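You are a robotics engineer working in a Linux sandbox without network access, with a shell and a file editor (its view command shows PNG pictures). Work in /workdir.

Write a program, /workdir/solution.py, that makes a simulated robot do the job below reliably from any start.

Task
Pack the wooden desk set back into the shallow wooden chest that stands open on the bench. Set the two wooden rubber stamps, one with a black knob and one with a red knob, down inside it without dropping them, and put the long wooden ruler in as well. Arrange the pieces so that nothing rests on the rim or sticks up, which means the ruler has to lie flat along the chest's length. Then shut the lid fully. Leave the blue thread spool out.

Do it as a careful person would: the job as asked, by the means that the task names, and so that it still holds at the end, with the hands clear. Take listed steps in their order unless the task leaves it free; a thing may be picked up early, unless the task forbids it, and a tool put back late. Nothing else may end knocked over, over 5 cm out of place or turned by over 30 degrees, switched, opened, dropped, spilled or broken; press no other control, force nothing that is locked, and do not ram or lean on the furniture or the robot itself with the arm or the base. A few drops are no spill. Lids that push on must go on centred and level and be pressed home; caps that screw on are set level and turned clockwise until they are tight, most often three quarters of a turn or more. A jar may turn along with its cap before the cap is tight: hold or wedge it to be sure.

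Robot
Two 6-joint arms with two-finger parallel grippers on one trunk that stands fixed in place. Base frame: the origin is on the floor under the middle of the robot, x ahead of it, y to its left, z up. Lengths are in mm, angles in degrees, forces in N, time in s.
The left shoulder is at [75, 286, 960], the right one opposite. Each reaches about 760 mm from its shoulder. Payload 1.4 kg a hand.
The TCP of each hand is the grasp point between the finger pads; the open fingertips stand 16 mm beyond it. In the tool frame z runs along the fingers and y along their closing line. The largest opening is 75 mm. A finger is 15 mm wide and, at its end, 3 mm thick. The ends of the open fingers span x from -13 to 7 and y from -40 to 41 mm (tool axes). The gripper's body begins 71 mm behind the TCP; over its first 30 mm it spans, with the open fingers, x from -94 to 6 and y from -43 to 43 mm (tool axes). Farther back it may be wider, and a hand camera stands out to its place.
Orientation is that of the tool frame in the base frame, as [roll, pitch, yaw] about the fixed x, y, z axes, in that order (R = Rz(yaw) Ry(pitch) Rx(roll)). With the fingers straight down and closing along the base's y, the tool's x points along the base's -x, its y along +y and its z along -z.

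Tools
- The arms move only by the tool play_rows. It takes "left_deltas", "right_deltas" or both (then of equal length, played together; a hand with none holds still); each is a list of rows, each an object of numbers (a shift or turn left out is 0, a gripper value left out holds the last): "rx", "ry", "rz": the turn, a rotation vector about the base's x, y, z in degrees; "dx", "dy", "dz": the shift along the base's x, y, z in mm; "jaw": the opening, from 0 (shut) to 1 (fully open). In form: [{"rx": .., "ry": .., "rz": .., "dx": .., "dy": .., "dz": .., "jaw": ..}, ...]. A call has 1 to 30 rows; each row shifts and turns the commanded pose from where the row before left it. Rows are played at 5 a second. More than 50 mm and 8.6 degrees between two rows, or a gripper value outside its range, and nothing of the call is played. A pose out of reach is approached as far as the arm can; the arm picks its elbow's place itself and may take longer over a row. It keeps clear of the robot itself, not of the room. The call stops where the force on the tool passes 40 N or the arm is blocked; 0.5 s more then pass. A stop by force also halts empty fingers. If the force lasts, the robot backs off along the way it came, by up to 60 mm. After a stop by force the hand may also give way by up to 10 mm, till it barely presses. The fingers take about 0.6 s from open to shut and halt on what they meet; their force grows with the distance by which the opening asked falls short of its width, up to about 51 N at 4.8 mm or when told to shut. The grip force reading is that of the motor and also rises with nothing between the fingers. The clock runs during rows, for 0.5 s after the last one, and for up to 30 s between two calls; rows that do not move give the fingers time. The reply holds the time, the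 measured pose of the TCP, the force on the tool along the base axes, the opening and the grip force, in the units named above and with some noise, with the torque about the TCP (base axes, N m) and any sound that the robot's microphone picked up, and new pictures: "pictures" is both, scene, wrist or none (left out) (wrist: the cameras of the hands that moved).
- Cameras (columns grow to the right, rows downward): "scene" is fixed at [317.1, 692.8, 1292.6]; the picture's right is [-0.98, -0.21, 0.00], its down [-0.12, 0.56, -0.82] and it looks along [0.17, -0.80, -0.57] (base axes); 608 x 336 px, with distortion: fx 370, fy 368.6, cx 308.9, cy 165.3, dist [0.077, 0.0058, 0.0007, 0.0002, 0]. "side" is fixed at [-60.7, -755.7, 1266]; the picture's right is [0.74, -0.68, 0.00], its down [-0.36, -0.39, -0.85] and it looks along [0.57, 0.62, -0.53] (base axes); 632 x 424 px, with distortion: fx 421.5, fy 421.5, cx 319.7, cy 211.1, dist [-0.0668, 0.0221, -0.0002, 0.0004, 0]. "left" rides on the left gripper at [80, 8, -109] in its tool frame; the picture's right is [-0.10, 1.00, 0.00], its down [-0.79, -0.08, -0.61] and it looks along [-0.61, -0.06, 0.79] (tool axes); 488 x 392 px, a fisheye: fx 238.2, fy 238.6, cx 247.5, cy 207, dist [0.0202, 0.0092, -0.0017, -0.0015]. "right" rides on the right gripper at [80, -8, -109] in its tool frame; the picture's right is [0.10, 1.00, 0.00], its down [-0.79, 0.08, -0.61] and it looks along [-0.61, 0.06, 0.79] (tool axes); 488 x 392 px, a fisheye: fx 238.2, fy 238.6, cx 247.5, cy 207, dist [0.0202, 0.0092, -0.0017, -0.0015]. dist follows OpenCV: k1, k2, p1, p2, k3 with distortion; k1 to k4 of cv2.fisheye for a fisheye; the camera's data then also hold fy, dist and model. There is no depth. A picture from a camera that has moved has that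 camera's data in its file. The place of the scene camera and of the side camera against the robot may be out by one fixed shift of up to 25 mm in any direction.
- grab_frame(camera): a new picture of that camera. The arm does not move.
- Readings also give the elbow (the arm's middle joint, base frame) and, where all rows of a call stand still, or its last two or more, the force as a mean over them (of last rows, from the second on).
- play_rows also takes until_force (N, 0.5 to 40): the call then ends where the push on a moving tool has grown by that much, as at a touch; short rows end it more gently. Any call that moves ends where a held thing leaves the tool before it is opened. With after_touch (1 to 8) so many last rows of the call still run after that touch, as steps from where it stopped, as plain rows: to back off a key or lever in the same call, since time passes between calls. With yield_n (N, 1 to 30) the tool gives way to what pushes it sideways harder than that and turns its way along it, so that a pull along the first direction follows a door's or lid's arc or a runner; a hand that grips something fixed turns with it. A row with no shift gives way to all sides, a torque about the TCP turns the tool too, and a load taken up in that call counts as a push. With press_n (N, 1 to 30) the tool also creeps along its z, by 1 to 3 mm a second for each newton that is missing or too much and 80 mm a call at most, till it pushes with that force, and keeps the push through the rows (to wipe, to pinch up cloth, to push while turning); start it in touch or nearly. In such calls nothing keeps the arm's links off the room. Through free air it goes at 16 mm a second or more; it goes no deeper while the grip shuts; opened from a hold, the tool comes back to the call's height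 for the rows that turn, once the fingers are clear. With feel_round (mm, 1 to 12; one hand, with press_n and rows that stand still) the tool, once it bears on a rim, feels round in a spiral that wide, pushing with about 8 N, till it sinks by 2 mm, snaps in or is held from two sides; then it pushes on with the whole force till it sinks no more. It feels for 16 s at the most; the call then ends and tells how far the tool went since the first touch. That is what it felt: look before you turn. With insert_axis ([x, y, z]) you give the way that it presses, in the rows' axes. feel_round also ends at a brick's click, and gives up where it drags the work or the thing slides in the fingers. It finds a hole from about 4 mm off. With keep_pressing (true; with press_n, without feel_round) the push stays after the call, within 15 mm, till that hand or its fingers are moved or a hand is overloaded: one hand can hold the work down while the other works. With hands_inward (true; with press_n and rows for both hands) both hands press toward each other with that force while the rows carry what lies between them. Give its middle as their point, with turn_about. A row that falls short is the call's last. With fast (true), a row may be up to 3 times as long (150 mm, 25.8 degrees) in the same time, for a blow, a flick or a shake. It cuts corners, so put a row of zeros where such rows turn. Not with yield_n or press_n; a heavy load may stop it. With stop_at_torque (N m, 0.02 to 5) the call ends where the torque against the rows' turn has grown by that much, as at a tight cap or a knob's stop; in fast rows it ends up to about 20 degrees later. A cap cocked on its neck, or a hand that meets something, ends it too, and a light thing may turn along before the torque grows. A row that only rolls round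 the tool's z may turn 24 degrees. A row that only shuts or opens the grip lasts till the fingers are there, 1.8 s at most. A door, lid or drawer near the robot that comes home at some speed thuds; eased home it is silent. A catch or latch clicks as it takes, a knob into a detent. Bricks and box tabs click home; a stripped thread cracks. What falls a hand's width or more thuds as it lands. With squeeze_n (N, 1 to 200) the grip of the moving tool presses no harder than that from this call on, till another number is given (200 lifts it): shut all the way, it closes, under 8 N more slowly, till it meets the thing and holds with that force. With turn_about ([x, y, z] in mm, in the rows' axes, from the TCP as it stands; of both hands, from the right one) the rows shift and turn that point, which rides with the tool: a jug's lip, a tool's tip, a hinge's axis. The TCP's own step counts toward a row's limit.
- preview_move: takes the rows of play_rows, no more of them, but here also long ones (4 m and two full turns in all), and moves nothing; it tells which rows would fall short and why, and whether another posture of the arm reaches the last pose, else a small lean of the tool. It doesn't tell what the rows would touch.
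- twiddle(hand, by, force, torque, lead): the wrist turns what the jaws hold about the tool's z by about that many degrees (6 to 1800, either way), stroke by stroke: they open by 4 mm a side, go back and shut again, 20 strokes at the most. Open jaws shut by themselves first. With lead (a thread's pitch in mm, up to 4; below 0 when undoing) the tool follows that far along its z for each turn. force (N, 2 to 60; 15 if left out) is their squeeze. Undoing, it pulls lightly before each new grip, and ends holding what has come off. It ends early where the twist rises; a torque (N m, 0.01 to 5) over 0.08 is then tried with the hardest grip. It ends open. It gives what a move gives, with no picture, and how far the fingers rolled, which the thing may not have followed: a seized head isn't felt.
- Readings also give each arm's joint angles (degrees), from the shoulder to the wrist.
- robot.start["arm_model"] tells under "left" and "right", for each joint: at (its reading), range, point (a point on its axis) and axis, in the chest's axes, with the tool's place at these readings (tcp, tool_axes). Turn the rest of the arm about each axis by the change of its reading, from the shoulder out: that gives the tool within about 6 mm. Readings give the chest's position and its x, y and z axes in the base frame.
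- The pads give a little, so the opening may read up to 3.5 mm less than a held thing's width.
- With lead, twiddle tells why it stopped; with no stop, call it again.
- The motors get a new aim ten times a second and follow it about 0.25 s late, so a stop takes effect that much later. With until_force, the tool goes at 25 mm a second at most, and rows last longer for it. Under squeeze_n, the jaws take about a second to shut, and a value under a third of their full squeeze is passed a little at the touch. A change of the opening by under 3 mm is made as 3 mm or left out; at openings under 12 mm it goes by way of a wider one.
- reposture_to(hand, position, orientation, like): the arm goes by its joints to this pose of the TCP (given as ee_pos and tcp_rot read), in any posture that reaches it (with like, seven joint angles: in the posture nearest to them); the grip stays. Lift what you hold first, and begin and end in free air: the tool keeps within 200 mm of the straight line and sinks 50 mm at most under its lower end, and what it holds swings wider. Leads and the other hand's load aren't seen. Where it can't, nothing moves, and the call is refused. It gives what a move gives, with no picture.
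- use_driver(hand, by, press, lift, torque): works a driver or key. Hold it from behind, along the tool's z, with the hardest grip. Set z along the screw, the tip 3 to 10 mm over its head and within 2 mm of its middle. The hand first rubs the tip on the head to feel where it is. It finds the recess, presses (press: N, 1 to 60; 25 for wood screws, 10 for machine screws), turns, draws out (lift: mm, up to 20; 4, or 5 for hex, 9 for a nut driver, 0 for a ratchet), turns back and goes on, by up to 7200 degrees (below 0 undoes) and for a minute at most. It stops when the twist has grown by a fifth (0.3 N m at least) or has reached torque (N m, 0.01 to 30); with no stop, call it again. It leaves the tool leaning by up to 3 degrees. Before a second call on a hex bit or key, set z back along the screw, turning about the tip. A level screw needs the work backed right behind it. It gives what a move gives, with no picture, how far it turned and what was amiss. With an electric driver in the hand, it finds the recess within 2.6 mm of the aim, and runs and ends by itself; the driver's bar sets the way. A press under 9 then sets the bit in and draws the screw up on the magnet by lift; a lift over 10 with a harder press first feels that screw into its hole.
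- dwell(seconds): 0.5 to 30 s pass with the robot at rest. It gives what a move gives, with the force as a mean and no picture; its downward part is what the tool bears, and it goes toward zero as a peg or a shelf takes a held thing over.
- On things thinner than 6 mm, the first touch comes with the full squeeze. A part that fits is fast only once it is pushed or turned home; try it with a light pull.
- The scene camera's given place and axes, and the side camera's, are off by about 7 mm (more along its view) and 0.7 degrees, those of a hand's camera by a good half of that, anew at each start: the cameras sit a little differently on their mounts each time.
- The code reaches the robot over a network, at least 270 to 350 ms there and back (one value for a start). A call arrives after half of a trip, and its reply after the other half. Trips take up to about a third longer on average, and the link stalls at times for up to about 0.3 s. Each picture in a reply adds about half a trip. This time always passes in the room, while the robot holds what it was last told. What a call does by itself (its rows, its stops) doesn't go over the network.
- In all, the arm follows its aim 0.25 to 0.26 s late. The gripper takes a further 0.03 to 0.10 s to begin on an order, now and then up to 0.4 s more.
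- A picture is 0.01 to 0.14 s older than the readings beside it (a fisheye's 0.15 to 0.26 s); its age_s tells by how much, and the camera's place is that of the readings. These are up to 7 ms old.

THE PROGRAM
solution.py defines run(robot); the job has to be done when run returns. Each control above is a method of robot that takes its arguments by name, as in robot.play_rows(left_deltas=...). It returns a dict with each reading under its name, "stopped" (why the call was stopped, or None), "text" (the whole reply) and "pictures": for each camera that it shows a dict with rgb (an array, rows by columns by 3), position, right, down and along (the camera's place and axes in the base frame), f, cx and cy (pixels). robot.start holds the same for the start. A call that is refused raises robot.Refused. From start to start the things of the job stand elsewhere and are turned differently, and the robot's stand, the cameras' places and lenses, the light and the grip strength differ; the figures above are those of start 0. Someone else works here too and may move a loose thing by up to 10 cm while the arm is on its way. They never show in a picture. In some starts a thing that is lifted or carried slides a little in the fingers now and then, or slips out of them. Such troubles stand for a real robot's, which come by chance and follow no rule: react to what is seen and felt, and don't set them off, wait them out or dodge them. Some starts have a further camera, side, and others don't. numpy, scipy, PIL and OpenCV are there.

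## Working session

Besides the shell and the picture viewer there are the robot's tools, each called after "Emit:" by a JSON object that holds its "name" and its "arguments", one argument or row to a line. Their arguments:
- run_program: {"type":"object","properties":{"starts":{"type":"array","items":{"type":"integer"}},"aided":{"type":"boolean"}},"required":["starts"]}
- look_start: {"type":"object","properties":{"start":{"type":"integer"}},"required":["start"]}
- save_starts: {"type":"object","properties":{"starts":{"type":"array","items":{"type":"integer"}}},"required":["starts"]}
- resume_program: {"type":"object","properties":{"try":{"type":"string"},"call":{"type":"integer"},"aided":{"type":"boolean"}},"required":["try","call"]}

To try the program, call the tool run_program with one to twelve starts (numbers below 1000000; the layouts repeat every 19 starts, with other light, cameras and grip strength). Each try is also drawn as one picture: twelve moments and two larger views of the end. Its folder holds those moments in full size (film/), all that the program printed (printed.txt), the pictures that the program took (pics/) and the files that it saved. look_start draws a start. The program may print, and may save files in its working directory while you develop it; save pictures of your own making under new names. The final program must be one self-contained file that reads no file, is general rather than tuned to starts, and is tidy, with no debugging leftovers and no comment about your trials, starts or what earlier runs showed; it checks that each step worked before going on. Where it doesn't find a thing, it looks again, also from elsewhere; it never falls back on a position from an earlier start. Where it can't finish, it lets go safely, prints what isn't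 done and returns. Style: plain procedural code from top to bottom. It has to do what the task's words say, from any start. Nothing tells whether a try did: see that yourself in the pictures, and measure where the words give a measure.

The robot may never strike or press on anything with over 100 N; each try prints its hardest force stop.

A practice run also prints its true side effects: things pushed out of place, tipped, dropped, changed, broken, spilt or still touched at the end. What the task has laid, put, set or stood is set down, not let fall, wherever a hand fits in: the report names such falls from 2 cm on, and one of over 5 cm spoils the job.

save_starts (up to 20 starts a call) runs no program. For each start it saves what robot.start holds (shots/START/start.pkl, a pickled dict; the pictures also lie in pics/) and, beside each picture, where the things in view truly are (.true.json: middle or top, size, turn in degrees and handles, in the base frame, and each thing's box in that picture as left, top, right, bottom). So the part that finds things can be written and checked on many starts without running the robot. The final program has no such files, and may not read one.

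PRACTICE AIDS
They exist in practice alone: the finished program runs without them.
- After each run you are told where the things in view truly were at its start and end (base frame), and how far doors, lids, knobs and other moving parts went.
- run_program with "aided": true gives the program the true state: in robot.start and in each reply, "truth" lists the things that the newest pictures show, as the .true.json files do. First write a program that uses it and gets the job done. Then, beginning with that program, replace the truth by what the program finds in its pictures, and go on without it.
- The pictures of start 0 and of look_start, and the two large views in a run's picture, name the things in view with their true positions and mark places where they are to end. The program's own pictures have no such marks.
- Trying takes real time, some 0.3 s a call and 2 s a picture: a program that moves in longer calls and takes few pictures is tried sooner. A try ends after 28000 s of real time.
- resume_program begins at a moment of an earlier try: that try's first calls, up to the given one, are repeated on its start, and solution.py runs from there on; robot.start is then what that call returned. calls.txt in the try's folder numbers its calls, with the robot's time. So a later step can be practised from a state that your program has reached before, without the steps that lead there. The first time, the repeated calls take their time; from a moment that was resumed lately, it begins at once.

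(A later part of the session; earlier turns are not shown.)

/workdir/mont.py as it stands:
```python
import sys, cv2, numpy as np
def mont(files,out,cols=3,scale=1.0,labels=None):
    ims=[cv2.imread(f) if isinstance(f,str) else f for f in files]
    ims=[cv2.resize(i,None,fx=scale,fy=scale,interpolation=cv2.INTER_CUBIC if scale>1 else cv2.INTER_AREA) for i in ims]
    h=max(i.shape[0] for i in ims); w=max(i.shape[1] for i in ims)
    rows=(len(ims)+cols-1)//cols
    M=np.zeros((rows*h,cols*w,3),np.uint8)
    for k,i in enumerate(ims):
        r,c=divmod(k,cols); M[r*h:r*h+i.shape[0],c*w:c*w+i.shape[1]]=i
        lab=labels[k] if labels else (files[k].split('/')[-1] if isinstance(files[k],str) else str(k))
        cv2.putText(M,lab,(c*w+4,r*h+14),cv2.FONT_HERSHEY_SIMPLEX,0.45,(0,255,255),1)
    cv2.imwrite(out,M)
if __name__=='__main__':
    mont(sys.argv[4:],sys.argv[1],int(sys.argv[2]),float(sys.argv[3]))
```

```bash
cd /workdir && cat src/d_things.py
```

```text
# ------------------------------------------------------------------ seeing things

def in_chest(places):
    return (np.abs(places[..., 0]) < HALF_X - WALL) & (np.abs(places[..., 1]) < HALF_Y - WALL)


def in_sight(view, points):
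    """Which points the picture shows, hidden by neither the hand nor the chest."""
    camera, flat = view["camera"], points.reshape(-1, 3)
    free = first_hit(camera[0], unit(flat - camera[0]), chest_boxes())[0]
    clear = (free > np.linalg.norm(flat - camera[0], axis=1) - 2).reshape(points.shape[:-1])
    return clear & (sample(view["free"], project(view, camera, points)) > 0.5)


def ground(cell):
    """A grid of places on the bench and on the chest's floor."""
    x, y = np.meshgrid(np.arange(-BENCH_HALF, BENCH_HALF, cell), np.arange(WORK_END, -WORK_END, cell))
    places = np.dstack([x, y, 0 * x])
    places[in_chest(places), 2] = FLOOR
    return places


def tints(arm, view, blur):
    """Brightness, red over green, and green over blue, as logarithms."""
    red, green, blue = colour_logs(arm, view, blur)
    return np.dstack([green, red - green, green - blue])


def knob_outline(camera, places):
    """Points on the outlines of knobs on stamps at these places, and their outward normals."""
    sight = unit(places + KNOB_HEIGHT * Z - camera[0])[:, None]
    side = unit(np.cross(sight, Z))
    angles = np.radians(np.arange(0, 360, 22.5))[:, None]
    normals = np.cos(angles) * side + np.sin(angles) * np.cross(side, sight)
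    heights, radii = np.array(KNOB_SHAPE)[1:].T
    level = normals * [1, 1, 0]
    ring = (normals[..., 2:] * heights + np.linalg.norm(level, axis=-1, keepdims=True) * radii).argmax(-1)
    bulb = heights[ring, None] * Z + radii[ring, None] * unit(level)
    levels = np.array([24.0, 30, 36, 44, 50, 55, 65])[:, None]
    flanks = [levels * Z + s * side * np.interp(levels, *np.array(KNOB_SHAPE).T) for s in (-1, 1)]
    return (places[:, None] + np.concatenate([bulb, *flanks], 1),
            np.concatenate([normals, *(s * side + 0 * levels for s in (-1, 1))], 1))


def ramp(values, none, full):
    return np.clip((values - none) / (full - none), 0, 1)


def looks_like(colours, name):
    """How much these tints look like the paint of a knob, like pale wood or like blue thread, from 0 to 1."""
    light, reddish, yellowish = np.moveaxis(colours, -1, 0)
    if name == "red":
        return ramp(reddish, 0.45, 0.9) * ramp(reddish - yellowish, 0.45, 0.8)
    if name == "black":
        return ramp(np.hypot(reddish, yellowish + 0.04), 0.36, 0.2) * ramp(light, 4.8, 4.4)
    if name == "blue":
        return ramp(reddish + yellowish, -0.3, -0.6)
    return ramp(reddish - yellowish, 0.22, 0.1) * ramp(light, 3.4, 3.8) * ramp(yellowish, -0.15, -0.05)


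def outline_steps(view, colours, places, margin):
    """How clearly the colour changes at each bit of the outlines of knobs at these places, from 0 to 1."""
    points, normals = knob_outline(view["camera"], places)
    inner, outer = (project(view, view["camera"], points + s * margin * normals) for s in (-1, 1))
    step = np.linalg.norm((sample(colours, outer) - sample(colours, inner)) * [1, 2, 2], axis=2)
    return step / (step + 0.35) * sample(view["free"], outer)


def stamp_likeness(view, colours, places, colour):
    """How much these places show a knob of this colour, clear all round, on a block of paler wood."""
    def seen(offsets):
        return sample(colours, project(view, view["camera"], places[:, None] + offsets))

    knob = seen([height * Z for height in (24, 32, 40, 48, 56)]
                + [52 * Z + 7 * turn(angle * Z) @ X for angle in range(0, 360, 90)])
    spokes = np.array([radius * turn(angle * Z) @ X for radius in (12.5, 27) for angle in range(0, 180, 15)])
    sides = [seen(20 * Z + s * spokes) for s in (-1, 1)]
    light = np.median(knob[..., 0], axis=1)[:, None]
    block = np.minimum(*(looks_like(side, "pale") * ramp(side[..., 0] - light, 0.2, 0.6) for side in sides))
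    closed = np.percentile(outline_steps(view, colours, places, 3.5)[:, :16], 25, axis=1)
    return closed * looks_like(knob, colour).mean(1) ** 2 * np.sort(block, axis=1)[:, -3:].mean(1)


def fit_knob(view, colours, place):
    """A stamp's place moved till the knob's outline fits the picture, and how well it then fits."""
    sight, level = unit(place + KNOB_HEIGHT * Z - view["camera"][0]), place[2]
    side = unit(np.cross(sight, Z))
    steps = np.array(list(itertools.product(range(-3, 4), repeat=3))) @ [side, np.cross(side, sight), 3 * sight]
    for size, margin in ((1.5, 2.5), (0.6, 1.5), (0.3, 1.2)):
        places = place + size * steps
        fit = outline_steps(view, colours, places, margin).mean(1) - ((places[:, 2] - level) / 30) ** 2
        place = places[fit.argmax()]
    return place, fit.max()


def find_stamp(arm, view, colour, before=None):
    """Where the foot of the upright stamp with this knob is, near where it was before, or None."""
    camera, places, colours = view["camera"], ground(3), tints(arm, view, 1.0)
    knobs = places + 50 * Z
    coloured = looks_like(sample(colours, project(view, camera, knobs)), colour) > 0.3
    if before is not None:
        coloured &= np.linalg.norm(places - before, axis=2) < 130
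    places = places[coloured & (np.linalg.norm(knobs - camera[0], axis=2) < SIGHT)][:30000]
    if not len(places):
        return None
    seen = in_sight(view, places[:, None] + [22 * Z, KNOB_HEIGHT * Z]).all(1)
    likeness = stamp_likeness(view, colours, places, colour) * seen
    place, fit = fit_knob(view, tints(arm, view, 0.7), places[likeness.argmax()])
    view["dbg"], view["dbg2"] = likeness.max(), fit
    return place if fit > 0.45 and likeness.max() > (0.3 if colour == "black" else 0.15) else None


def find_spool(arm, view):
    """Where the spool stands on the bench, known by its pale top and the blue thread below, or None."""
    camera, places = view["camera"], ground(3)
    near = (np.linalg.norm(places - camera[0], axis=2) < SIGHT) & (unit(places - camera[0])[..., 2] < -0.5)
    places = places[near & in_sight(view, places + SPOOL_HEIGHT / 2 * Z) & ~in_chest(places)][:30000]
    if not len(places):
        return None
    toward = unit((camera[0] - places) * [1, 1, 0])
    thread = np.stack([places + height * Z + 14 * toward @ turn(angle * Z)
                       for height in (7, 14, 21, 28) for angle in (-50, -25, 0, 25, 50)], 1)
    top = places[:, None] + [SPOOL_HEIGHT * Z + 10 * turn(angle * Z) @ X for angle in range(0, 360, 45)]
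    colours = tints(arm, view, 0.7)
    blue, pale = (looks_like(sample(colours, project(view, camera, points)), name).mean(1)
                  for points, name in ((thread, "blue"), (top, "pale")))
    likeness = blue * pale ** 2
    view["dbg"] = likeness.max()
    return places[likeness.argmax()] if likeness.max() > 0.25 else None


def ruler_signs(strips, cell, inside):
    """For a map whose rows run along a ruler: how much each cell looks like the ruler's middle line.

    In the chest the ruler is a pale band. On the bench it shows by a dark scale at one edge,
    a mottled row of numbers, and the other edge; there is one result for either way round.
    """
    def beside(values, offset):
        return np.roll(values, -round(offset / cell), 0)

    run = (round(10 / cell) | 1, 1)
    values, known = cv2.blur(strips, run).transpose(2, 0, 1)
    clear = np.minimum.reduce([beside(known, offset) for offset in (-15, 0, 15)]) > 0.9
    if inside:
        band = np.minimum.reduce([beside(values, offset) for offset in (-13, 0, 13)])
        return [clear * (2 * band - beside(values, -21) - beside(values, 21) - 0.6)]
    dark = np.clip(np.minimum(beside(values, -5), beside(values, 5)) - values, -0.03, 0.2) / 0.12
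    mottled = cv2.blur(np.abs(strips[..., 0] - values), run).clip(0, 0.08) / 0.12
    signs = []
    for s in (-1, 1):
        edge, numbers, scale = (beside(dark, s * offset) for offset in (-17, 2.3, 15))
        signs.append(clear * (np.minimum(numbers, scale + 0.15).clip(max=1) + 0.3 * (scale + edge) - 0.25
                              + beside(mottled, 2.3 * s) - beside(mottled, 15 * s)))
    return signs


def scan_for_ruler(arm, view, middle, reach, cell, headings, pull=0.0):
    """The best fitting ruler within reach of a place, and its score."""
    steps = np.arange(-reach, reach + cell / 2, cell)
    grid = np.dstack([*np.meshgrid(steps, steps), np.zeros((len(steps), len(steps)))])
    points, inside = middle + 3 * Z + grid, middle[2] > 0
    colours = sample(tints(arm, view, 0.6), project(view, view["camera"], points))
    rays = points - view["camera"][0]
    known = in_sight(view, points) & (in_chest(points) == inside) & (np.abs(points[..., 0]) < BENCH_HALF)
    known &= (np.linalg.norm(rays, axis=2) < SIGHT + 60) & (unit(rays)[..., 2] < -0.35)
    pale = looks_like(colours, "pale")
    if not inside:
        known &= (points[..., 1] > WORK_END) & (cv2.blur(pale, (5, 5)) > 0.7) & (colours[..., 0] > 4.1)
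    flat = np.dstack([pale if inside else colours[..., 0], known]).astype(np.float32)
    best = (0.0, None)
    for heading in headings:
        spin = cv2.getRotationMatrix2D((len(steps) / 2 - 0.5,) * 2, heading, 1)
        for signs in ruler_signs(cv2.warpAffine(flat, spin, flat.shape[:2]), cell, inside):
            score = cv2.blur(signs, (round((RULER_LENGTH - 6) / cell) | 1, 1), borderType=cv2.BORDER_CONSTANT)
            score -= np.abs(steps) * pull
            if score.max() > best[0]:
                offset = grid.reshape(-1, 3)[score.argmax()]
                best = (score.max(), np.r_[middle + turn(heading * Z) @ offset, heading])
    return best


def find_ruler(arm, view, before=None):
    """The flat lying ruler's middle and heading, or None. An end out of sight is taken to be as before."""
    ahead = on_level(view["camera"], unit(view["camera"][1][:, 2] - Z), 0)
    levels = ([0, ahead[1], 0], [0, 0, FLOOR])
    score, ruler = max((scan_for_ruler(arm, view, np.array(middle, float), 330, 2.0, range(0, 180, 2))
                        for middle in levels), key=lambda result: result[0])
    if ruler is None:
        return None
    along = turn(ruler[3] * Z) @ X
    slide = 0 if before is None else (before - ruler)[:3] @ along
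    middle = ruler[:3] + (slide * along if abs(slide) < 130 else 0)
    score, ruler = scan_for_ruler(arm, view, middle, 270, 1.0, ruler[3] + np.arange(-2, 2.1, 0.33), 0.0005)
    view["dbg"] = score
    return ruler if score > 0.5 else None
```

```bash
cd /workdir && cat src/e_job.py
```

```text
# ------------------------------------------------------------------ looking about

def obstacles(things, without=None):
    """The chest's walls and lid, the end of the work area and the upright things, as boxes."""
    boxes = chest_boxes()
    boxes[4] = ([0, WORK_END - 100, 0], [400, 100, 250], np.eye(3))
    for name in (*COLOURS, "spool"):
        if name != without and things[name] is not None:
            boxes.append((things[name], [17, 17, SPOOL_HEIGHT if name == "spool" else STAMP_HEIGHT], np.eye(3)))
    return boxes


def take_turn(arms, arm):
    """Clears the work area for this arm."""
    for other in arms.values():
        if other is not arm:
            park(other)


def look_at(arms, arm, x, y, height=210, swing=0, lean=5):
    """A view of a place from well above, or from as near to that as the arm gets."""
    take_turn(arms, arm)
    heading = heading_to(arm, np.array([x, y, 0.0]))
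    for back in range(0, 400, 20):
        pos = np.array([x, y, height]) - back * turn(heading * Z) @ X
        rot = pointing(heading + swing, max(lean, min(back / 2, 20)))
        if strain(arm, pos, rot) < 0:
            break
    travel(arm, pos, rot, 15)
    view = look(arm)
    if view["quality"] < GOOD_MATCH and abs(y) < HALF_Y:
        find_chest(arm, view)
    return view


def seek_chest(arms, arm):
    """Looks ahead from one place after another till the chest is recognised."""
    take_turn(arms, arm)
    rise(arm)
    for ahead, inward, lean in ((220, 150, 5), (260, 230, 15), (260, 30, 15), (300, 130, 25)):
        pos = arm["base"] + [ahead, -inward * np.sign(arm["base"][1]), 20]
        go(arm, *true_pose(arm, pos, pointing(0, lean), arm["errors"]), 20)
        view = look(arm)
        find_chest(arm, view)
        if view["quality"] > FAIR_MATCH:
            return
    raise Unfinished("the open chest is nowhere to be seen")


def get_bearings(arms, arm):
    """Learns the arm's errors from views of the whole chest, with the wrist turned between them."""
    side = np.sign(arm["base"][1])
    poses = ((-60, 120, 330, 0, 5), (-60, 200, 250, -50, 15), (-50, 150, 220, 0, 25))
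    for _ in range(3):
        views = [look_at(arms, arm, x, y * side, height, swing * side, lean) for x, y, height, swing, lean in poses]
        if min(view["quality"] for view in views[1:]) > FAIR_MATCH:
            return
        seek_chest(arms, arm)
    raise Unfinished("the chest is not seen clearly enough")


def note(arm, view, things, names):
    """Updates the places of these things and of the spool from a view; returns those not seen."""
    spool, unseen = find_spool(arm, view), []
    if spool is not None:
        things["spool"] = spool
    for name in names:
        seen = find_ruler(arm, view, things[name]) if name == "ruler" else find_stamp(arm, view, name, things[name])
        if seen is None:
            unseen.append(name)
        else:
            things[name] = seen
    return unseen


def survey(arms, things, names, lookouts):
    """Looks from one place after another till these things are seen; the rest count as lost."""
    for side, x, y in lookouts:
        if names:
            names = note(arms[side], look_at(arms, arms[side], x, y), things, names)
    things.update(dict.fromkeys(names))


def locate(arms, things, name):
    """Searches the bench and the chest for a thing whose place is not known."""
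    if things[name] is None:
        survey(arms, things, [name], BENCH_LOOKOUTS[:1] + CHEST_LOOKOUTS + BENCH_LOOKOUTS[1:])
    if things[name] is None:
        raise Unfinished(f"the {name}{' stamp' * (name in COLOURS)} is nowhere to be seen")


def look_back(arm, things, name):
    """Lifts the hand and sees where the thing now is."""
    rise(arm)
    if note(arm, look(arm), things, [name]):
        things[name] = None


def still_there(arm, things, name):
    """Looks again from close by; True if the thing is about where it was thought to be."""
    before = things[name]
    return not note(arm, look(arm), things, [name]) and np.linalg.norm(things[name] - before) < 25


# ------------------------------------------------------------------ carrying

def safest(plans):
    """Of plans that each begin with their risk, the rest of the safest one; None if none can be done."""
    best = min(plans, key=lambda plan: plan[0], default=(np.inf,))
    return best[1:] if best[0] < np.inf else None


def grip(arm, width, squeeze):
    """Shuts the fingers; True if they hold something of this width."""
    set_jaw(arm, 0, 1, squeeze)
    play(arm, [{"dx": 0.0}] * 2)
    return abs(arm["gap"] - width) < 3.5


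def lower(arm, height):
    """Lets the hand down to a height; it stops sooner where the load stands and turns the soft arm aside."""
    for _ in range(3):
        before = tool_pose(arm)[0]
        arrived = shift(arm, (height - 2 - before[2]) * Z, 4)
        after = tool_pose(arm)[0]
        if not arrived or after[2] < height + 4 or np.linalg.norm((after - before)[:2]) > 4:
            return


def carry(arms, arm, pos, rot, approach):
    """Brings the held thing to a pose by way of these offsets, or failing that back to where it was."""
    width = arm["gap"]
    goals = [(pos, rot, approach)] * 3 + [(*tool_pose(arm), ((0, 0, 60), (0, 0, 12)))]
    shift(arm, 40 * Z, 8)
    for pos, rot, approach in goals:
        if arm["gap"] < width - 8:
            return
        if not travel(arm, pos + approach[0], rot):
            continue
        if in_chest(pos) and look(arm)["quality"] < FAIR_MATCH:
            get_bearings(arms, arm)
        elif all(go(arm, pos + offset, rot, 3, 12) for offset in approach[1:]):
            break
    lower(arm, pos[2])


# ------------------------------------------------------------------ stamps

def knob_hold(arm, place, lean, boxes):
    """The risk and tool axes of the safest hold with this lean on a stamp that stands at this place."""
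    hand, pos, heading = hand_points(STAMP_GAP), place + KNOB_HEIGHT * Z, heading_to(arm, place)
    holds = [(swing, pointing(heading + swing, lean)) for swing in range(-75, 76, 15)]
    return min(((risk(arm, pos, rot, hand, boxes) + abs(swing) / 75 + lean / 30, rot) for swing, rot in holds),
               key=lambda hold: hold[0])


def plan_stamp(arms, things, colour):
    """The safest arm, axes at the pick, spot and axes there, or None. The spot may be a relay."""
    boxes, place = obstacles(things, colour), things[colour]
    taken = [things[c] for c in COLOURS if things[c] is not None]
    plans = []
    for arm, other in itertools.permutations(arms.values()):
        picks = {lean: knob_hold(arm, place, lean, boxes) for lean in STAMP_LEANS}
        leans = [lean for lean in STAMP_LEANS if picks[lean][0] < np.inf]
        for x, y in (*STAMP_SPOTS, *RELAY_SPOTS):
            spot = np.array([x, y, FLOOR])
            if not leans or any(np.linalg.norm(spot - stamp) < 80 for stamp in taken):
                continue
            onward = 0 if stamp_packed(spot) else 2 + min(knob_hold(other, spot, k, boxes)[0] for k in STAMP_LEANS)
            for lean in leans:
                put_risk, put = knob_hold(arm, spot, lean, boxes)
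                plans.append((picks[lean][0] + put_risk + onward, arm, picks[lean][1], spot, put))
    return safest(plans)


def pick_stamp(arm, things, colour, rot):
    """Closes in on the knob, looking again at each stage, and grips it; True if it is held."""
    set_jaw(arm, STAMP_GAP)
    if not travel(arm, things[colour] + (KNOB_HEIGHT + 90) * Z, rot):
        return False
    for height in (35, 0):
        if not still_there(arm, things, colour):
            return False
        pos = things[colour] + (KNOB_HEIGHT + height) * Z
        if not go(arm, np.r_[pos[:2], tool_pose(arm)[0][2]], rot, 4, 15) or not go(arm, pos, rot, 2.5, 15):
            return False
    if still_there(arm, things, colour):
        go(arm, things[colour] + KNOB_HEIGHT * Z, rot, 4, 15)
    return grip(arm, 2 * KNOB_RADIUS, 25)


def stamp_packed(place):
    return place is not None and in_chest(place) and place[0] > STAMP_SPOTS[0][0] - 20


def pack_stamp(arms, things, colour):
    for _ in range(8):
        locate(arms, things, colour)
        if stamp_packed(things[colour]):
            return
        plan = plan_stamp(arms, things, colour)
        if plan is None:
            things.update({colour: None, "spool": None})
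            continue
        arm, pick, spot, put = plan
        take_turn(arms, arm)
        if pick_stamp(arm, things, colour, pick):
            held_at = tool_pose(arm)[0][2] - things[colour][2]
            carry(arms, arm, spot + held_at * Z, put, ((0, 0, 30), (0, 0, 12)))
            things[colour] = spot
        set_jaw(arm, STAMP_GAP, 4)
        look_back(arm, things, colour)
    raise Unfinished(f"the {colour} stamp could not be set in its place")


# ------------------------------------------------------------------ ruler

def ruler_line(ruler):
    """Points along the middle of a ruler, which is given as x, y, z and heading."""
    return ruler[:3] + np.linspace(-0.5, 0.5, 25)[:, None] * RULER_LENGTH * (turn(ruler[3] * Z) @ X)


def pinch_pose(ruler, off, lean, roll=0.0):
    """The pose that has the fingertips at the edges of a ruler, off its middle by so much."""
    rot = pointing(ruler[3], lean, -roll)
    return ruler[:3] - off * turn(ruler[3] * Z) @ X - TIP * rot[:, 2], rot


def laying(x, roll):
    """Where the ruler is let go, at this x, when the hand is rolled toward the robot by so much."""
    return np.array([x, WALL - HALF_Y + END_ROOM + RULER_LENGTH / 2,
                     FLOOR + 3 + RULER_WIDTH / 2 * np.sin(np.radians(roll)), 90])


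def plan_ruler(arm, things):
    """The safest place to take the ruler from, the hold on it, and x and roll for laying it, or None."""
    hand, narrow = hand_points(RULER_GAP), hand_points(RULER_WIDTH + 10)
    boxes, ruler = obstacles(things), things["ruler"]
    places = [(0, 0, ruler)]
    for x, heading in itertools.product(range(-70, 51, 10), (90, 82)):
        goal = np.array([x, DRAG_Y, 0, heading])
        room = clearance(ruler_line(goal), boxes[4:]) - RULER_WIDTH / 2
        if room > 1:
            places.append((2 + 30 / room + np.linalg.norm((goal - ruler) * [1, 1, 0, 6]) / 40, 6, goal))
    plans = []
    for hold in RULER_HOLDS:
        put_risk, x, roll = min((risk(arm, *pinch_pose(laying(x, roll), *hold, roll), narrow, boxes) + roll / 15 + x / 50,
                                 x, roll) for x in range(-60, -15, 4) for roll in range(0, 31, 5))
        for effort, allowance, place in places:
            pose = pinch_pose(place - [0, 0, PRESS / 2, 0], *hold)
            pick_risk = risk(arm, *pose, hand, boxes, allowance)
            plans.append((pick_risk + put_risk + effort + hold[0] / 100, place, hold, x, roll))
    return safest(plans)


def hover_over_ruler(arm, things, pose_at):
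    """Closes in on the ruler till the fingertips hang just over it; False if it has moved."""
    pos, rot = pose_at(things["ruler"])
    if not travel(arm, pos + 70 * Z, rot):
        return False
    for _ in range(3):
        if not still_there(arm, things, "ruler"):
            return False
        pos, rot = pose_at(things["ruler"])
        if miss(arm, pos + 14 * Z, rot) < 4:
            return True
        go(arm, pos + 14 * Z, rot, 2, 15)
    return miss(arm, pos + 14 * Z, rot) < 6


def drag_ruler(arm, things, goal):
    """Draws the ruler over the bench with both fingertips on its top."""
    def pose_at(ruler):
        for lean in (25, 32, 38, 44):
            rot = pointing(ruler[3] - 90, lean)
            pos = ruler[:3] + 3 * Z - TIP * rot[:, 2]
            if strain(arm, pos - PRESS * Z, rot) < -5:
                break
        return pos, rot

    set_jaw(arm, FULL_GAP)
    if hover_over_ruler(arm, things, pose_at):
        pos, rot = pose_at(things["ruler"])
        way, spin = goal[:3] - things["ruler"][:3], turn((goal[3] - things["ruler"][3]) * Z)
        tip = TIP * rot[:, 2]
        poses = [(pos - PRESS * Z, rot), (pos + tip + way - spin @ tip - PRESS * Z, spin @ rot)]
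        play(arm, rows_through(arm, poses, 8))
        shift(arm, 40 * Z, 10)
        things["ruler"] = goal


def pinch_ruler(arm, things, hold):
    """Takes the ruler by its long edges; True if it is held."""
    set_jaw(arm, RULER_GAP)
    if not hover_over_ruler(arm, things, lambda ruler: pinch_pose(ruler, *hold)):
        return False
    shift(arm, -(14 + PRESS) * Z, 6)
    return grip(arm, RULER_WIDTH - 1, 40)


def ruler_packed(ruler):
    return ruler is not None and in_chest(ruler_line(ruler)[1:-1]).all() and abs(ruler[3] - 90) < 20


def pack_ruler(arms, things):
    arm = arms["right"]
    for _ in range(10):
        locate(arms, things, "ruler")
        if ruler_packed(things["ruler"]):
            return
        plan = plan_ruler(arm, things)
        if plan is None:
            things.update(ruler=None, spool=None)
            continue
        place, hold, x, roll = plan
        take_turn(arms, arm)
        if place is not things["ruler"]:
            drag_ruler(arm, things, place)
        elif pinch_ruler(arm, things, hold):
            carry(arms, arm, *pinch_pose(laying(x, roll), *hold, roll), ((0, 25, 110), (0, 25, 60), (0, 0, 14)))
            things["ruler"] = laying(x, roll)
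        set_jaw(arm, max(arm["gap"], RULER_WIDTH + 10), 3)
        look_back(arm, things, "ruler")
    raise Unfinished("the ruler could not be laid in the chest")


# ------------------------------------------------------------------ lid

def fork(rot, y, lid):
    """The place and opening at which the lid's free edge lies loosely between the fingers."""
    inward, _, outward = turn(lid * Y).T
    along = unit(rot[:, 2] * [1, 0, 1])
    side, across = np.sign(along @ outward), np.cross(along, Y)
    gap = (2 * LID_HALF[2] + SLACK + BITE * abs(along @ outward)) / (along @ inward)
    corner = HINGE + turn(lid * Y) @ (LID_MIDDLE + LID_HALF * [-1, 0, side]) + y * Y
    return corner + BITE * along - side * (gap - SLACK) / 2 * across - TIP * rot[:, 2], gap


def fork_on_rim(rot, y, gap, x):
    """The place at which the lower fingertip bears lightly on the front rim, at this x."""
    across = np.cross(unit(rot[:, 2] * [1, 0, 1]), Y)
    return np.array([x, y, RIM + 4]) + gap / 2 * across - TIP * rot[:, 2]


def plan_fork(arms):
    """The arm, tool axes and place along the lid that reach best through its whole swing."""
    plans = []
    for arm, lean, tilt, y in itertools.product(arms.values(), (37, 41, 45), (-10, -20), (70, 110, 150, 190)):
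        side = np.sign(arm["base"][1])
        rot = turn(-lean * Y) @ pointing(-90 * side, tilt)
        path = [fork(rot, y * side, lid)[0] for lid in (LID_OPEN, 60, 45, 30, 15)]
        path += [path[0] + 55 * Z, fork_on_rim(rot, y * side, 60, -HALF_X - 16)]
        plans.append((max(-8, *(strain(arm, pos, rot) for pos in path)) - lean / 2, arm, rot, y * side))
    return min(plans, key=lambda plan: plan[0])[1:]


def straddle_lid(arm, rot, y):
    """Brings the open fingers down on both sides of the lid's free edge; True if they got there."""
    set_jaw(arm, FULL_GAP)
    pos = fork(rot, y, LID_OPEN)[0] - 2 * X
    for offset in ([-60, 0, 70], [-10, 0, 70]):
        if not travel(arm, pos + offset, rot) or look(arm)["quality"] < FAIR_MATCH:
            return False
    return go(arm, pos + 35 * Z, rot, 3, 12) and go(arm, pos, rot, 4, 10)


def lower_lid(arm, rot, y):
    """Swings the lid down between the fingers, then lets it slide off the lower one."""
    for lid in (88, 82, 76, 70, 62, 54, 46, 38, 30, 22, 15, 9, 5):
        pos, gap = fork(rot, y, lid)
        if gap > arm["gap"]:
            set_jaw(arm, gap, 1)
        move(arm, pos, rot, 10)
        set_jaw(arm, gap, 1)
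    move(arm, fork_on_rim(rot, y, arm["gap"], 6 - HALF_X), rot, 2)
    shift(arm, [-42, 0, -3], 1.5)
    move(arm, np.array([15 - HALF_X, y, CLEAR_HEIGHT + 10]), turn(25 * Y) @ rot, 15)


def press_lid(arm, y):
    """Presses lightly on the lid near its free edge; returns how far above shut the fingers stop."""
    top = np.array([-90, y, HINGE[2] + LID_MIDDLE[2] + LID_HALF[2]])
    rot = min((pointing(heading_to(arm, top), lean) for lean in (5, 15, 25)), key=lambda axes: strain(arm, top, axes))
    set_jaw(arm, 20)
    travel(arm, top - TIP * rot[:, 2] + 60 * Z, rot)
    move(arm, top - TIP * rot[:, 2] - 22 * Z, rot, 6)
    pos, rot = tool_pose(arm)
    shift(arm, 70 * Z)
    return (pos + TIP * rot[:, 2] - top)[2]


def shut_lid(arms):
    for _ in range(3):
        arm, rot, y = plan_fork(arms)
        take_turn(arms, arm)
        if straddle_lid(arm, rot, y):
            lower_lid(arm, rot, y)
            height = press_lid(arm, y)
            if height > 12:
                raise Unfinished("something keeps the lid from shutting")
            if height > -8:
                return
        shift(arm, [-40, 0, 60])
        get_bearings(arms, arm)
    raise Unfinished("the lid is still open")


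# ------------------------------------------------------------------ the job

def pack(arms):
    """Puts the stamps and the ruler in, till a look into the chest shows all three in place."""
    things = dict.fromkeys((*COLOURS, "ruler", "spool"))
    survey(arms, things, [*COLOURS, "ruler"], BENCH_LOOKOUTS)
    for _ in range(3):
        for colour in COLOURS:
            pack_stamp(arms, things, colour)
        pack_ruler(arms, things)
        survey(arms, things, [*COLOURS, "ruler"], CHEST_LOOKOUTS)
        if ruler_packed(things["ruler"]) and all(stamp_packed(things[colour]) for colour in COLOURS):
            return
    raise Unfinished("the pieces do not all lie in the chest")


def run(robot):
    arms = {side: new_arm(robot, side) for side in ("left", "right")}
    try:
        for side, arm in arms.items():
            view = new_view(arm, robot.start["pictures"][side])
            arm["tips_found"] = find_fingertips(arm, view)
            find_chest(arm, view)
            if view["quality"] < FAIR_MATCH:
                seek_chest(arms, arm)
        for arm in arms.values():
            get_bearings(arms, arm)
        pack(arms)
        shut_lid(arms)
        print("Done: the stamps and the ruler are in the chest, and its lid is shut.")
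    except (Unfinished, robot.Refused) as reason:
        print(f"Not done: {reason}; the lid is not shut.")
    for arm in arms.values():
        park(arm)
```

```bash
cd /workdir && cat dev/log.py build.sh ed.py && ls runs | tail -30 && cat t47.py t50.py
```

```text
# ---- development harness
import pickle as _pk, sys as _sys
_LOG=[]; _S={'truth':{}, 'c':None,'looks':[]}
np.set_printoptions(linewidth=200,suppress=True,precision=1)
def _digest(r):
    T=r.get('truth') if isinstance(r,dict) else None
    if not T: return
    t=_S['truth']
    for e in T:
        if e['name']=='silverware chest' and 'top' in e and _S['c'] is None: _S['c']=np.array([*e['top'][:2],455.])
    c=_S['c']; st=[e for e in T if e['name']=='rubber stamp']; _S['now']=set()
    for i,e in enumerate(st):
        p=np.array(e['centre'])-c
        if len(st)==2: n=COLOURS[i]
        else: n=min(COLOURS,key=lambda k:np.linalg.norm(t[k]['p']-p) if k in t else 1e9)
        t[n]=dict(p=p,yaw=e['yaw'],tilt=e['tilt'],foot=e['foot_top_z'][0]-455); _S['now'].add(n)
    for e in T:
        if e['name']=='ruler': t['ruler']=dict(p=np.array(e['centre'])-c,yaw=e['yaw'],tilt=e['tilt'],foot=e['foot_top_z'][0]-455); _S['now'].add('ruler')
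        if e['name']=='silverware chest lid': t['lid']=e['now']
        if e['name']=='silverware chest' and 'top' in e: t['chest']=(np.array(e['top'][:2])-c[:2],e['yaw'])
def _state():
    t=_S['truth']
    return ' '.join('%s(%d,%d,%d y%d t%d)'%(n[:2],*t[n]['p'][:2],t[n]['foot'],t[n]['yaw'],t[n]['tilt']) for n in('black','red','ruler') if n in t)+(' lid %s'%t['lid'] if 'lid' in t else '')+(' CHEST %s %s'%t['chest'] if 'chest' in t and (np.abs(t['chest'][0]).max()>0 or t['chest'][1]!=-90) else '')
class _Robot:
    def __init__(s,r): s.r=r; s.start=r.start; s.Refused=r.Refused; _digest(r.start); s.n=0
    def __getattr__(s,name):
        def f(**k):
            r=getattr(s.r,name)(**k); s.n+=1; _digest(r); _S['t']=r.get('t',_S.get('t')); _S['n']=s.n
            if r.get('stopped'): _p('STOP',r['stopped'][8:90],_state())
            _watch()
            for l in r.get('text','').split('\n'):
                if 'heard' in l: _p('HEARD',l[l.index('heard'):][:80])
                elif ':' not in l[:24] and 'joints allow' not in l and 'picture' not in l and 'stopped' not in l and l.strip(): _p('NOTE',l[:170])
            _LOG.append((name,k,{a:b for a,b in r.items() if a!='pictures'}))
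            return r
        return f
_OUT=[]
def _watch():
    t=_S['truth']; old=_S.setdefault('old',{})
    for n in('black','red','ruler'):
        if n in t:
            o=old.get(n); old[n]=t[n]
            if o and o['foot']<15 and t[n]['foot']<15 and np.linalg.norm(o['p']-t[n]['p'])>15: _p('MOVED',n,o['p'][:2],t[n]['p'][:2],t[n]['yaw'])
            if o and t[n]['tilt']>14 and abs(o['tilt']-t[n]['tilt'])>6 and n!='ruler': _p('TILT',n,t[n]['tilt'])
def _p(*a): _OUT.append('[%s %s] '%(_S.get('n',0),_S.get('t',0))+' '.join(str(x) for x in a))
def _short(x):
    if isinstance(x,dict): return x['side'] if 'side' in x else ('%.2f/%.2f'%(x.get('dbg',0),x.get('dbg2',0)) if 'rgb' in x else '')
    if isinstance(x,np.ndarray): return str(x) if x.ndim==1 else 'R'
    if isinstance(x,(list,tuple)): return '('+','.join(_short(y) for y in x)+')' if len(x)<8 else '..'
    if isinstance(x,float): return '%.1f'%x
    return '' if callable(x) else str(x)
def _trace(name):
    f=globals()[name]
    def g(*a,**k):
        r=f(*a,**k); arm=a[0] if isinstance(a[0],dict) and 'side' in a[0] else None
        _p(name,*[_short(x) for x in a if not isinstance(x,list)],'->',_short(r),('at %s gap %s'%(tool_pose(arm)[0],arm['gap'])) if arm and 'find' not in name else ''); return r
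    globals()[name]=g
_look=look
def look(arm,*a,**k):
    p0=tool_pose(arm)[0]; v=_look(arm,*a,**k); p1=tool_pose(arm)[0]
    _S['looks'].append(dict(n=_S['n'],arm={k:v for k,v in arm.items() if k!='robot'},view={k:x for k,x in v.items() if k in('rgb','f','fy','cx','cy','dist','camera','quality')},truth={k:x for k,x in _S['truth'].items()},caller=_sys._getframe(1).f_code.co_name))
    _p('  look#%d'%(len(_S['looks'])-1),arm['side'],p1,'q %.2f'%v['quality'],'inn',p1-p0,'gap',arm['gap'],_state()); return v
_go=go
def go(arm,pos,rot,*a,**k):
    n=_S.get('n',0); r=_go(arm,pos,rot,*a,**k); p,R=tool_pose(arm)
    _p('    go',pos,r,'calls',_S.get('n',0)-n,'err',p-pos,turn_vector(R@rot.T)); return r
for _n in _TRACE: _trace(_n)
_run=run
def run(robot):
    try: _run(_Robot(robot))
    finally:
        _p('END',_state()); open('trace.txt','w').write('\n'.join(_OUT)+'\n')
        _pk.dump(dict(log=_LOG,looks=_S['looks'],c=_S['c']),open('log.pkl','wb'))
        print('t',_S.get('t'),'calls',_S.get('n'),'looks',len(_S['looks']),[l[:110] for l in _OUT if any(w in l for w in('STOP','HEARD','NOTE','MOVED','TILT'))][:8])
#!/bin/bash
# build.sh final | dev | stub
cd /workdir
cat src/[a-z]_*.py > solution.py
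[ "$1" = final ] && exit
[ "$1" = stub ] && cat dev/stubs.py >> solution.py
echo "_TRACE=[n for n in 'plan_stamp pick_stamp carry lower plan_ruler hover_over_ruler drag_ruler pinch_ruler straddle_lid lower_lid find_stamp find_ruler plan_fork press_lid find_chest find_fingertips $2'.split() if n in globals()]" >> solution.py
cat dev/log.py >> solution.py
import re
def sub(path,old,new):
    s=open(path).read(); assert s.count(old)==1,(path,old,s.count(old)); open(path,'w').write(s.replace(old,new))
def fn(path,name,new):
    s=open(path).read(); m=re.search(r'^def %s\(.*?(?=^\n\n(?:def |# ---|class )|\Z)'%name,s,re.S|re.M); assert m,name
    open(path,'w').write(s[:m.start()]+new.lstrip('\n')+s[m.end():])
A,B,C,D,E=('src/'+n+'.py' for n in('a_core','b_find','c_move','d_things','e_job'))
012_start7
013_start101
013_start102
013_start103
013_start104
014_start105
014_start106
014_start107
014_start108
014_start109
014_start110
014_start111
014_start112
014_start113
014_start114
014_start115
014_start116
015_start106
016_start106
016_start108
016_start117
016_start118
016_start119
016_start120
016_start121
016_start122
016_start123
016_start124
016_start125
016_start126
from lib import *
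D=load_run(sys.argv[1]); a,b=int(sys.argv[2]),int(sys.argv[3]); c=D['c']
for n,(name,k,r) in list(enumerate(D['log'],1))[a-1:b]:
    side='left' if 'left_deltas' in k else 'right'
    rows=k[side+'_deltas']; cmd=np.array([[x.get(q,0) for q in('dx','dy','dz','rx','ry','rz')] for x in rows]).sum(0)
    gap=r[side+'_finger_gap']; pos=np.array(r[side+'_ee_pos']); R=Rotation.from_euler('xyz',r[side+'_tcp_rot'],degrees=True).as_matrix()
    th=sorted([e for e in r.get('truth',[]) if e['name'] in(('ruler',) if len(sys.argv)>4 else ('rubber stamp',))],key=lambda e:np.linalg.norm(np.array(e['centre'])-pos))
    s=''
    if th: e=th[0]; s='thing %s foot %d tilt %d yaw %d off %s'%(np.array(e['centre'])-c,e['foot_top_z'][0]-455,e['tilt'],e['yaw'],(np.array(e['centre'])-pos)@R)
    print(n,side[0],len(rows),cmd,'pos',pos-c,np.array(r[side+'_tcp_rot']),'F',np.array(r[side+'_ft_force']),gap,s)
from lib import *
D=load_run(sys.argv[1]); a,b=int(sys.argv[2]),int(sys.argv[3]); c=D['c']; arms={}
for l in D['looks']:
    if l['n']<=b: arms[l['arm']['side']]=dict(l['arm'])
for n,(name,k,r) in list(enumerate(D['log'],1))[a-1:b]:
    side='left' if 'left_deltas' in k else 'right'; arm=arms[side]; take_readings(arm,r)
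    rows=k[side+'_deltas']; cmd=np.array([[x.get(q,0) for q in('dx','dy','dz','rx','ry','rz')] for x in rows]).sum(0)
    print(n,side[0],len(rows),cmd,'at',tool_pose(arm)[0],'J',r[side+'_joint angles'],'st %.0f'%posture(arm,arm['pos'],arm['rot'])[1],'F',np.array(r[side+'_ft_force']),'elbow',np.array(r[side+'_elbow'])-c,(r['stopped'] or '')[:40])
print(arm['errors'])
```

```bash
cd /workdir && cat lib.py ov.py t48.py; ls runs/016_start119; cat runs/016_start119/calls.txt | sed -n 40,70p | cut -c1-220
```

```text
import glob,pickle,sys,time
for f in sorted(glob.glob('/workdir/src/[a-z]_*.py')): exec(compile(open(f).read(),f,'exec'))
from mont import mont
np.set_printoptions(linewidth=200,suppress=True,precision=1)
def bgr(pic,sc=1):
    i=np.ascontiguousarray(pic['rgb'][...,::-1])
    return cv2.resize(i,None,fx=sc,fy=sc,interpolation=cv2.INTER_CUBIC) if sc!=1 else i.copy()
def dots(i,uv,sc=1,col=(0,255,0),r=14):
    for u in np.reshape(uv,(-1,2)):
        if np.abs(u).max()<3000: cv2.circle(i,tuple((((u+.5)*sc-.5)*16).astype(int)),r,col,-1,cv2.LINE_AA,4)
    return i
def load_start(s): return pickle.load(open(f'/workdir/shots/{s}/start.pkl','rb'))
def chest_of(s):
    import json
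    for f in glob.glob(f'/workdir/shots/{s}/pics/*.true.json'):
        d=json.load(open(f)); d=d if isinstance(d,list) else d.get('things',d.get('truth'))
        for t in d:
            if t['name']=='silverware chest': return np.array([*t['top'][:2],455.])

class FakeRobot:
    def __init__(s,start): s.start=start
def load_run(n):
    d=glob.glob(f'/workdir/runs/{n}*')[0] if not n.startswith('/') else n
    return pickle.load(open(d+'/log.pkl','rb'))
def view_of(l):
    v=new_view(l['arm'],l['view']); v['quality']=l['view']['quality']; return v
def overlay(l,sc=1,lid=92,cam=None):
    v=view_of(l); i=bgr(v,sc); i=(255*(i/255)**0.7).astype(np.uint8)
    dots(i,visible_edges(v,cam or v['camera'])[1],sc,r=10); return i
from lib import *
L=load_run(sys.argv[1])['looks']; idx=[int(a) for a in sys.argv[4:]] or range(len(L))
mont([overlay(L[i],float(sys.argv[3])) for i in idx],'v/m.png',int(sys.argv[2]),labels=['%d q%.2f'%(i,L[i]['view']['quality']) for i in idx])
from lib import *
from multiprocessing import Pool
import copy
def pool_arms():
    out=[]
    for run in sorted(glob.glob('/workdir/runs/01[234]_*')):
        D=load_run(run); arms={}
        for l in D['looks'][:7]: arms[l['arm']['side']]=l['arm']
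        out.append((run[-8:],D['c'],arms))
    return out
def moved(c,arms,cx,cy):
    A={k:copy.deepcopy(arms[k]) for k in('left','right')}
    for a in A.values(): a['errors'][6:8]+=c[:2]-[cx,cy]
    return A
def sim(arms,things):
    s=''; t0=time.process_time()
    for colour in COLOURS:
        for _ in range(4):
            if stamp_packed(things[colour]): break
            p=plan_stamp(arms,things,colour)
            if p is None: return s+' FAIL '+colour
            arm,pick,spot,put=p; b=obstacles(things,colour); h=hand_points(STAMP_GAP)
            s+=' %s%s(%d,%d)l%d[%d,%d]'%(colour[0],arm['side'][0].upper(),*spot[:2],round(np.degrees(np.arccos(-pick[2,2]))),100/risk(arm,things[colour]+60*Z,pick,h,b),100/risk(arm,spot+60*Z,put,h,b)); things[colour]=spot
    arm=arms['right']
    for _ in range(3):
        p=plan_ruler(arm,things)
        if p is None: return s+' FAIL ruler'
        place,hold,x,roll=p
        if place is things['ruler']: break
        s+=' drag(%d,h%d)'%(place[0],place[3]); things['ruler']=place.astype(float)
    b=obstacles(things)
    s+=' %s x%d r%d [%d,%d]'%(hold,x,roll,100/risk(arm,*pinch_pose(place-[0,0,6,0],*hold),hand_points(54),b),100/risk(arm,*pinch_pose(laying(x,roll),*hold,roll),hand_points(44),b))
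    return s+' %.0fs'%(time.process_time()-t0)
def std(): return dict(black=np.array([-100.,-326,0]),red=np.array([-100.,-446,0]),spool=np.array([-100.,-565,0]),ruler=np.array([0,-426,0,90.]))
def f(a):
    (name,c,arms),(cx,cy)=a
    A=moved(c,arms,cx,cy)
    return '%s %d,%d j4 %.1f/%.1f'%(name[-3:],cx,cy,A['right']['errors'][3],A['left']['errors'][3])+sim(A,std())
if __name__=='__main__':
    P_=sorted(pool_arms(),key=lambda r:r[2]['right']['errors'][3])
    print([round(float(r[2]['right']['errors'][3]),1) for r in P_])
    jobs=[(r,l) for l in((540,185),(540,85),(490,85),(440,85),(440,-15)) for r in (P_[0],P_[1],P_[2],P_[10],P_[-1])]
    with Pool(2) as P:
        for s in P.map(f,jobs): print(s)
calls.txt
film
film.png
log.pkl
pics
printed.txt
solution.py
trace.txt
40 75.0 s play_rows
41 76.0 s play_rows
42 78.2 s play_rows
43 79.2 s play_rows
44 80.7 s play_rows
45 82.2 s play_rows
46 83.2 s play_rows
47 84.2 s play_rows
48 87.0 s play_rows
49 88.2 s play_rows
50 90.3 s play_rows
51 91.9 s play_rows
52 95.7 s play_rows
53 97.4 s play_rows
54 98.5 s play_rows
55 99.5 s play_rows
56 101.2 s play_rows
57 102.2 s play_rows
58 103.8 s play_rows
59 106.0 s play_rows
60 108.0 s play_rows
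61 109.1 s play_rows
62 112.1 s play_rows
63 113.2 s play_rows
64 116.0 s play_rows
65 117.8 s play_rows
66 118.9 s play_rows
67 119.9 s play_rows
68 122.8 s play_rows
69 123.9 s play_rows
70 124.9 s play_rows
```

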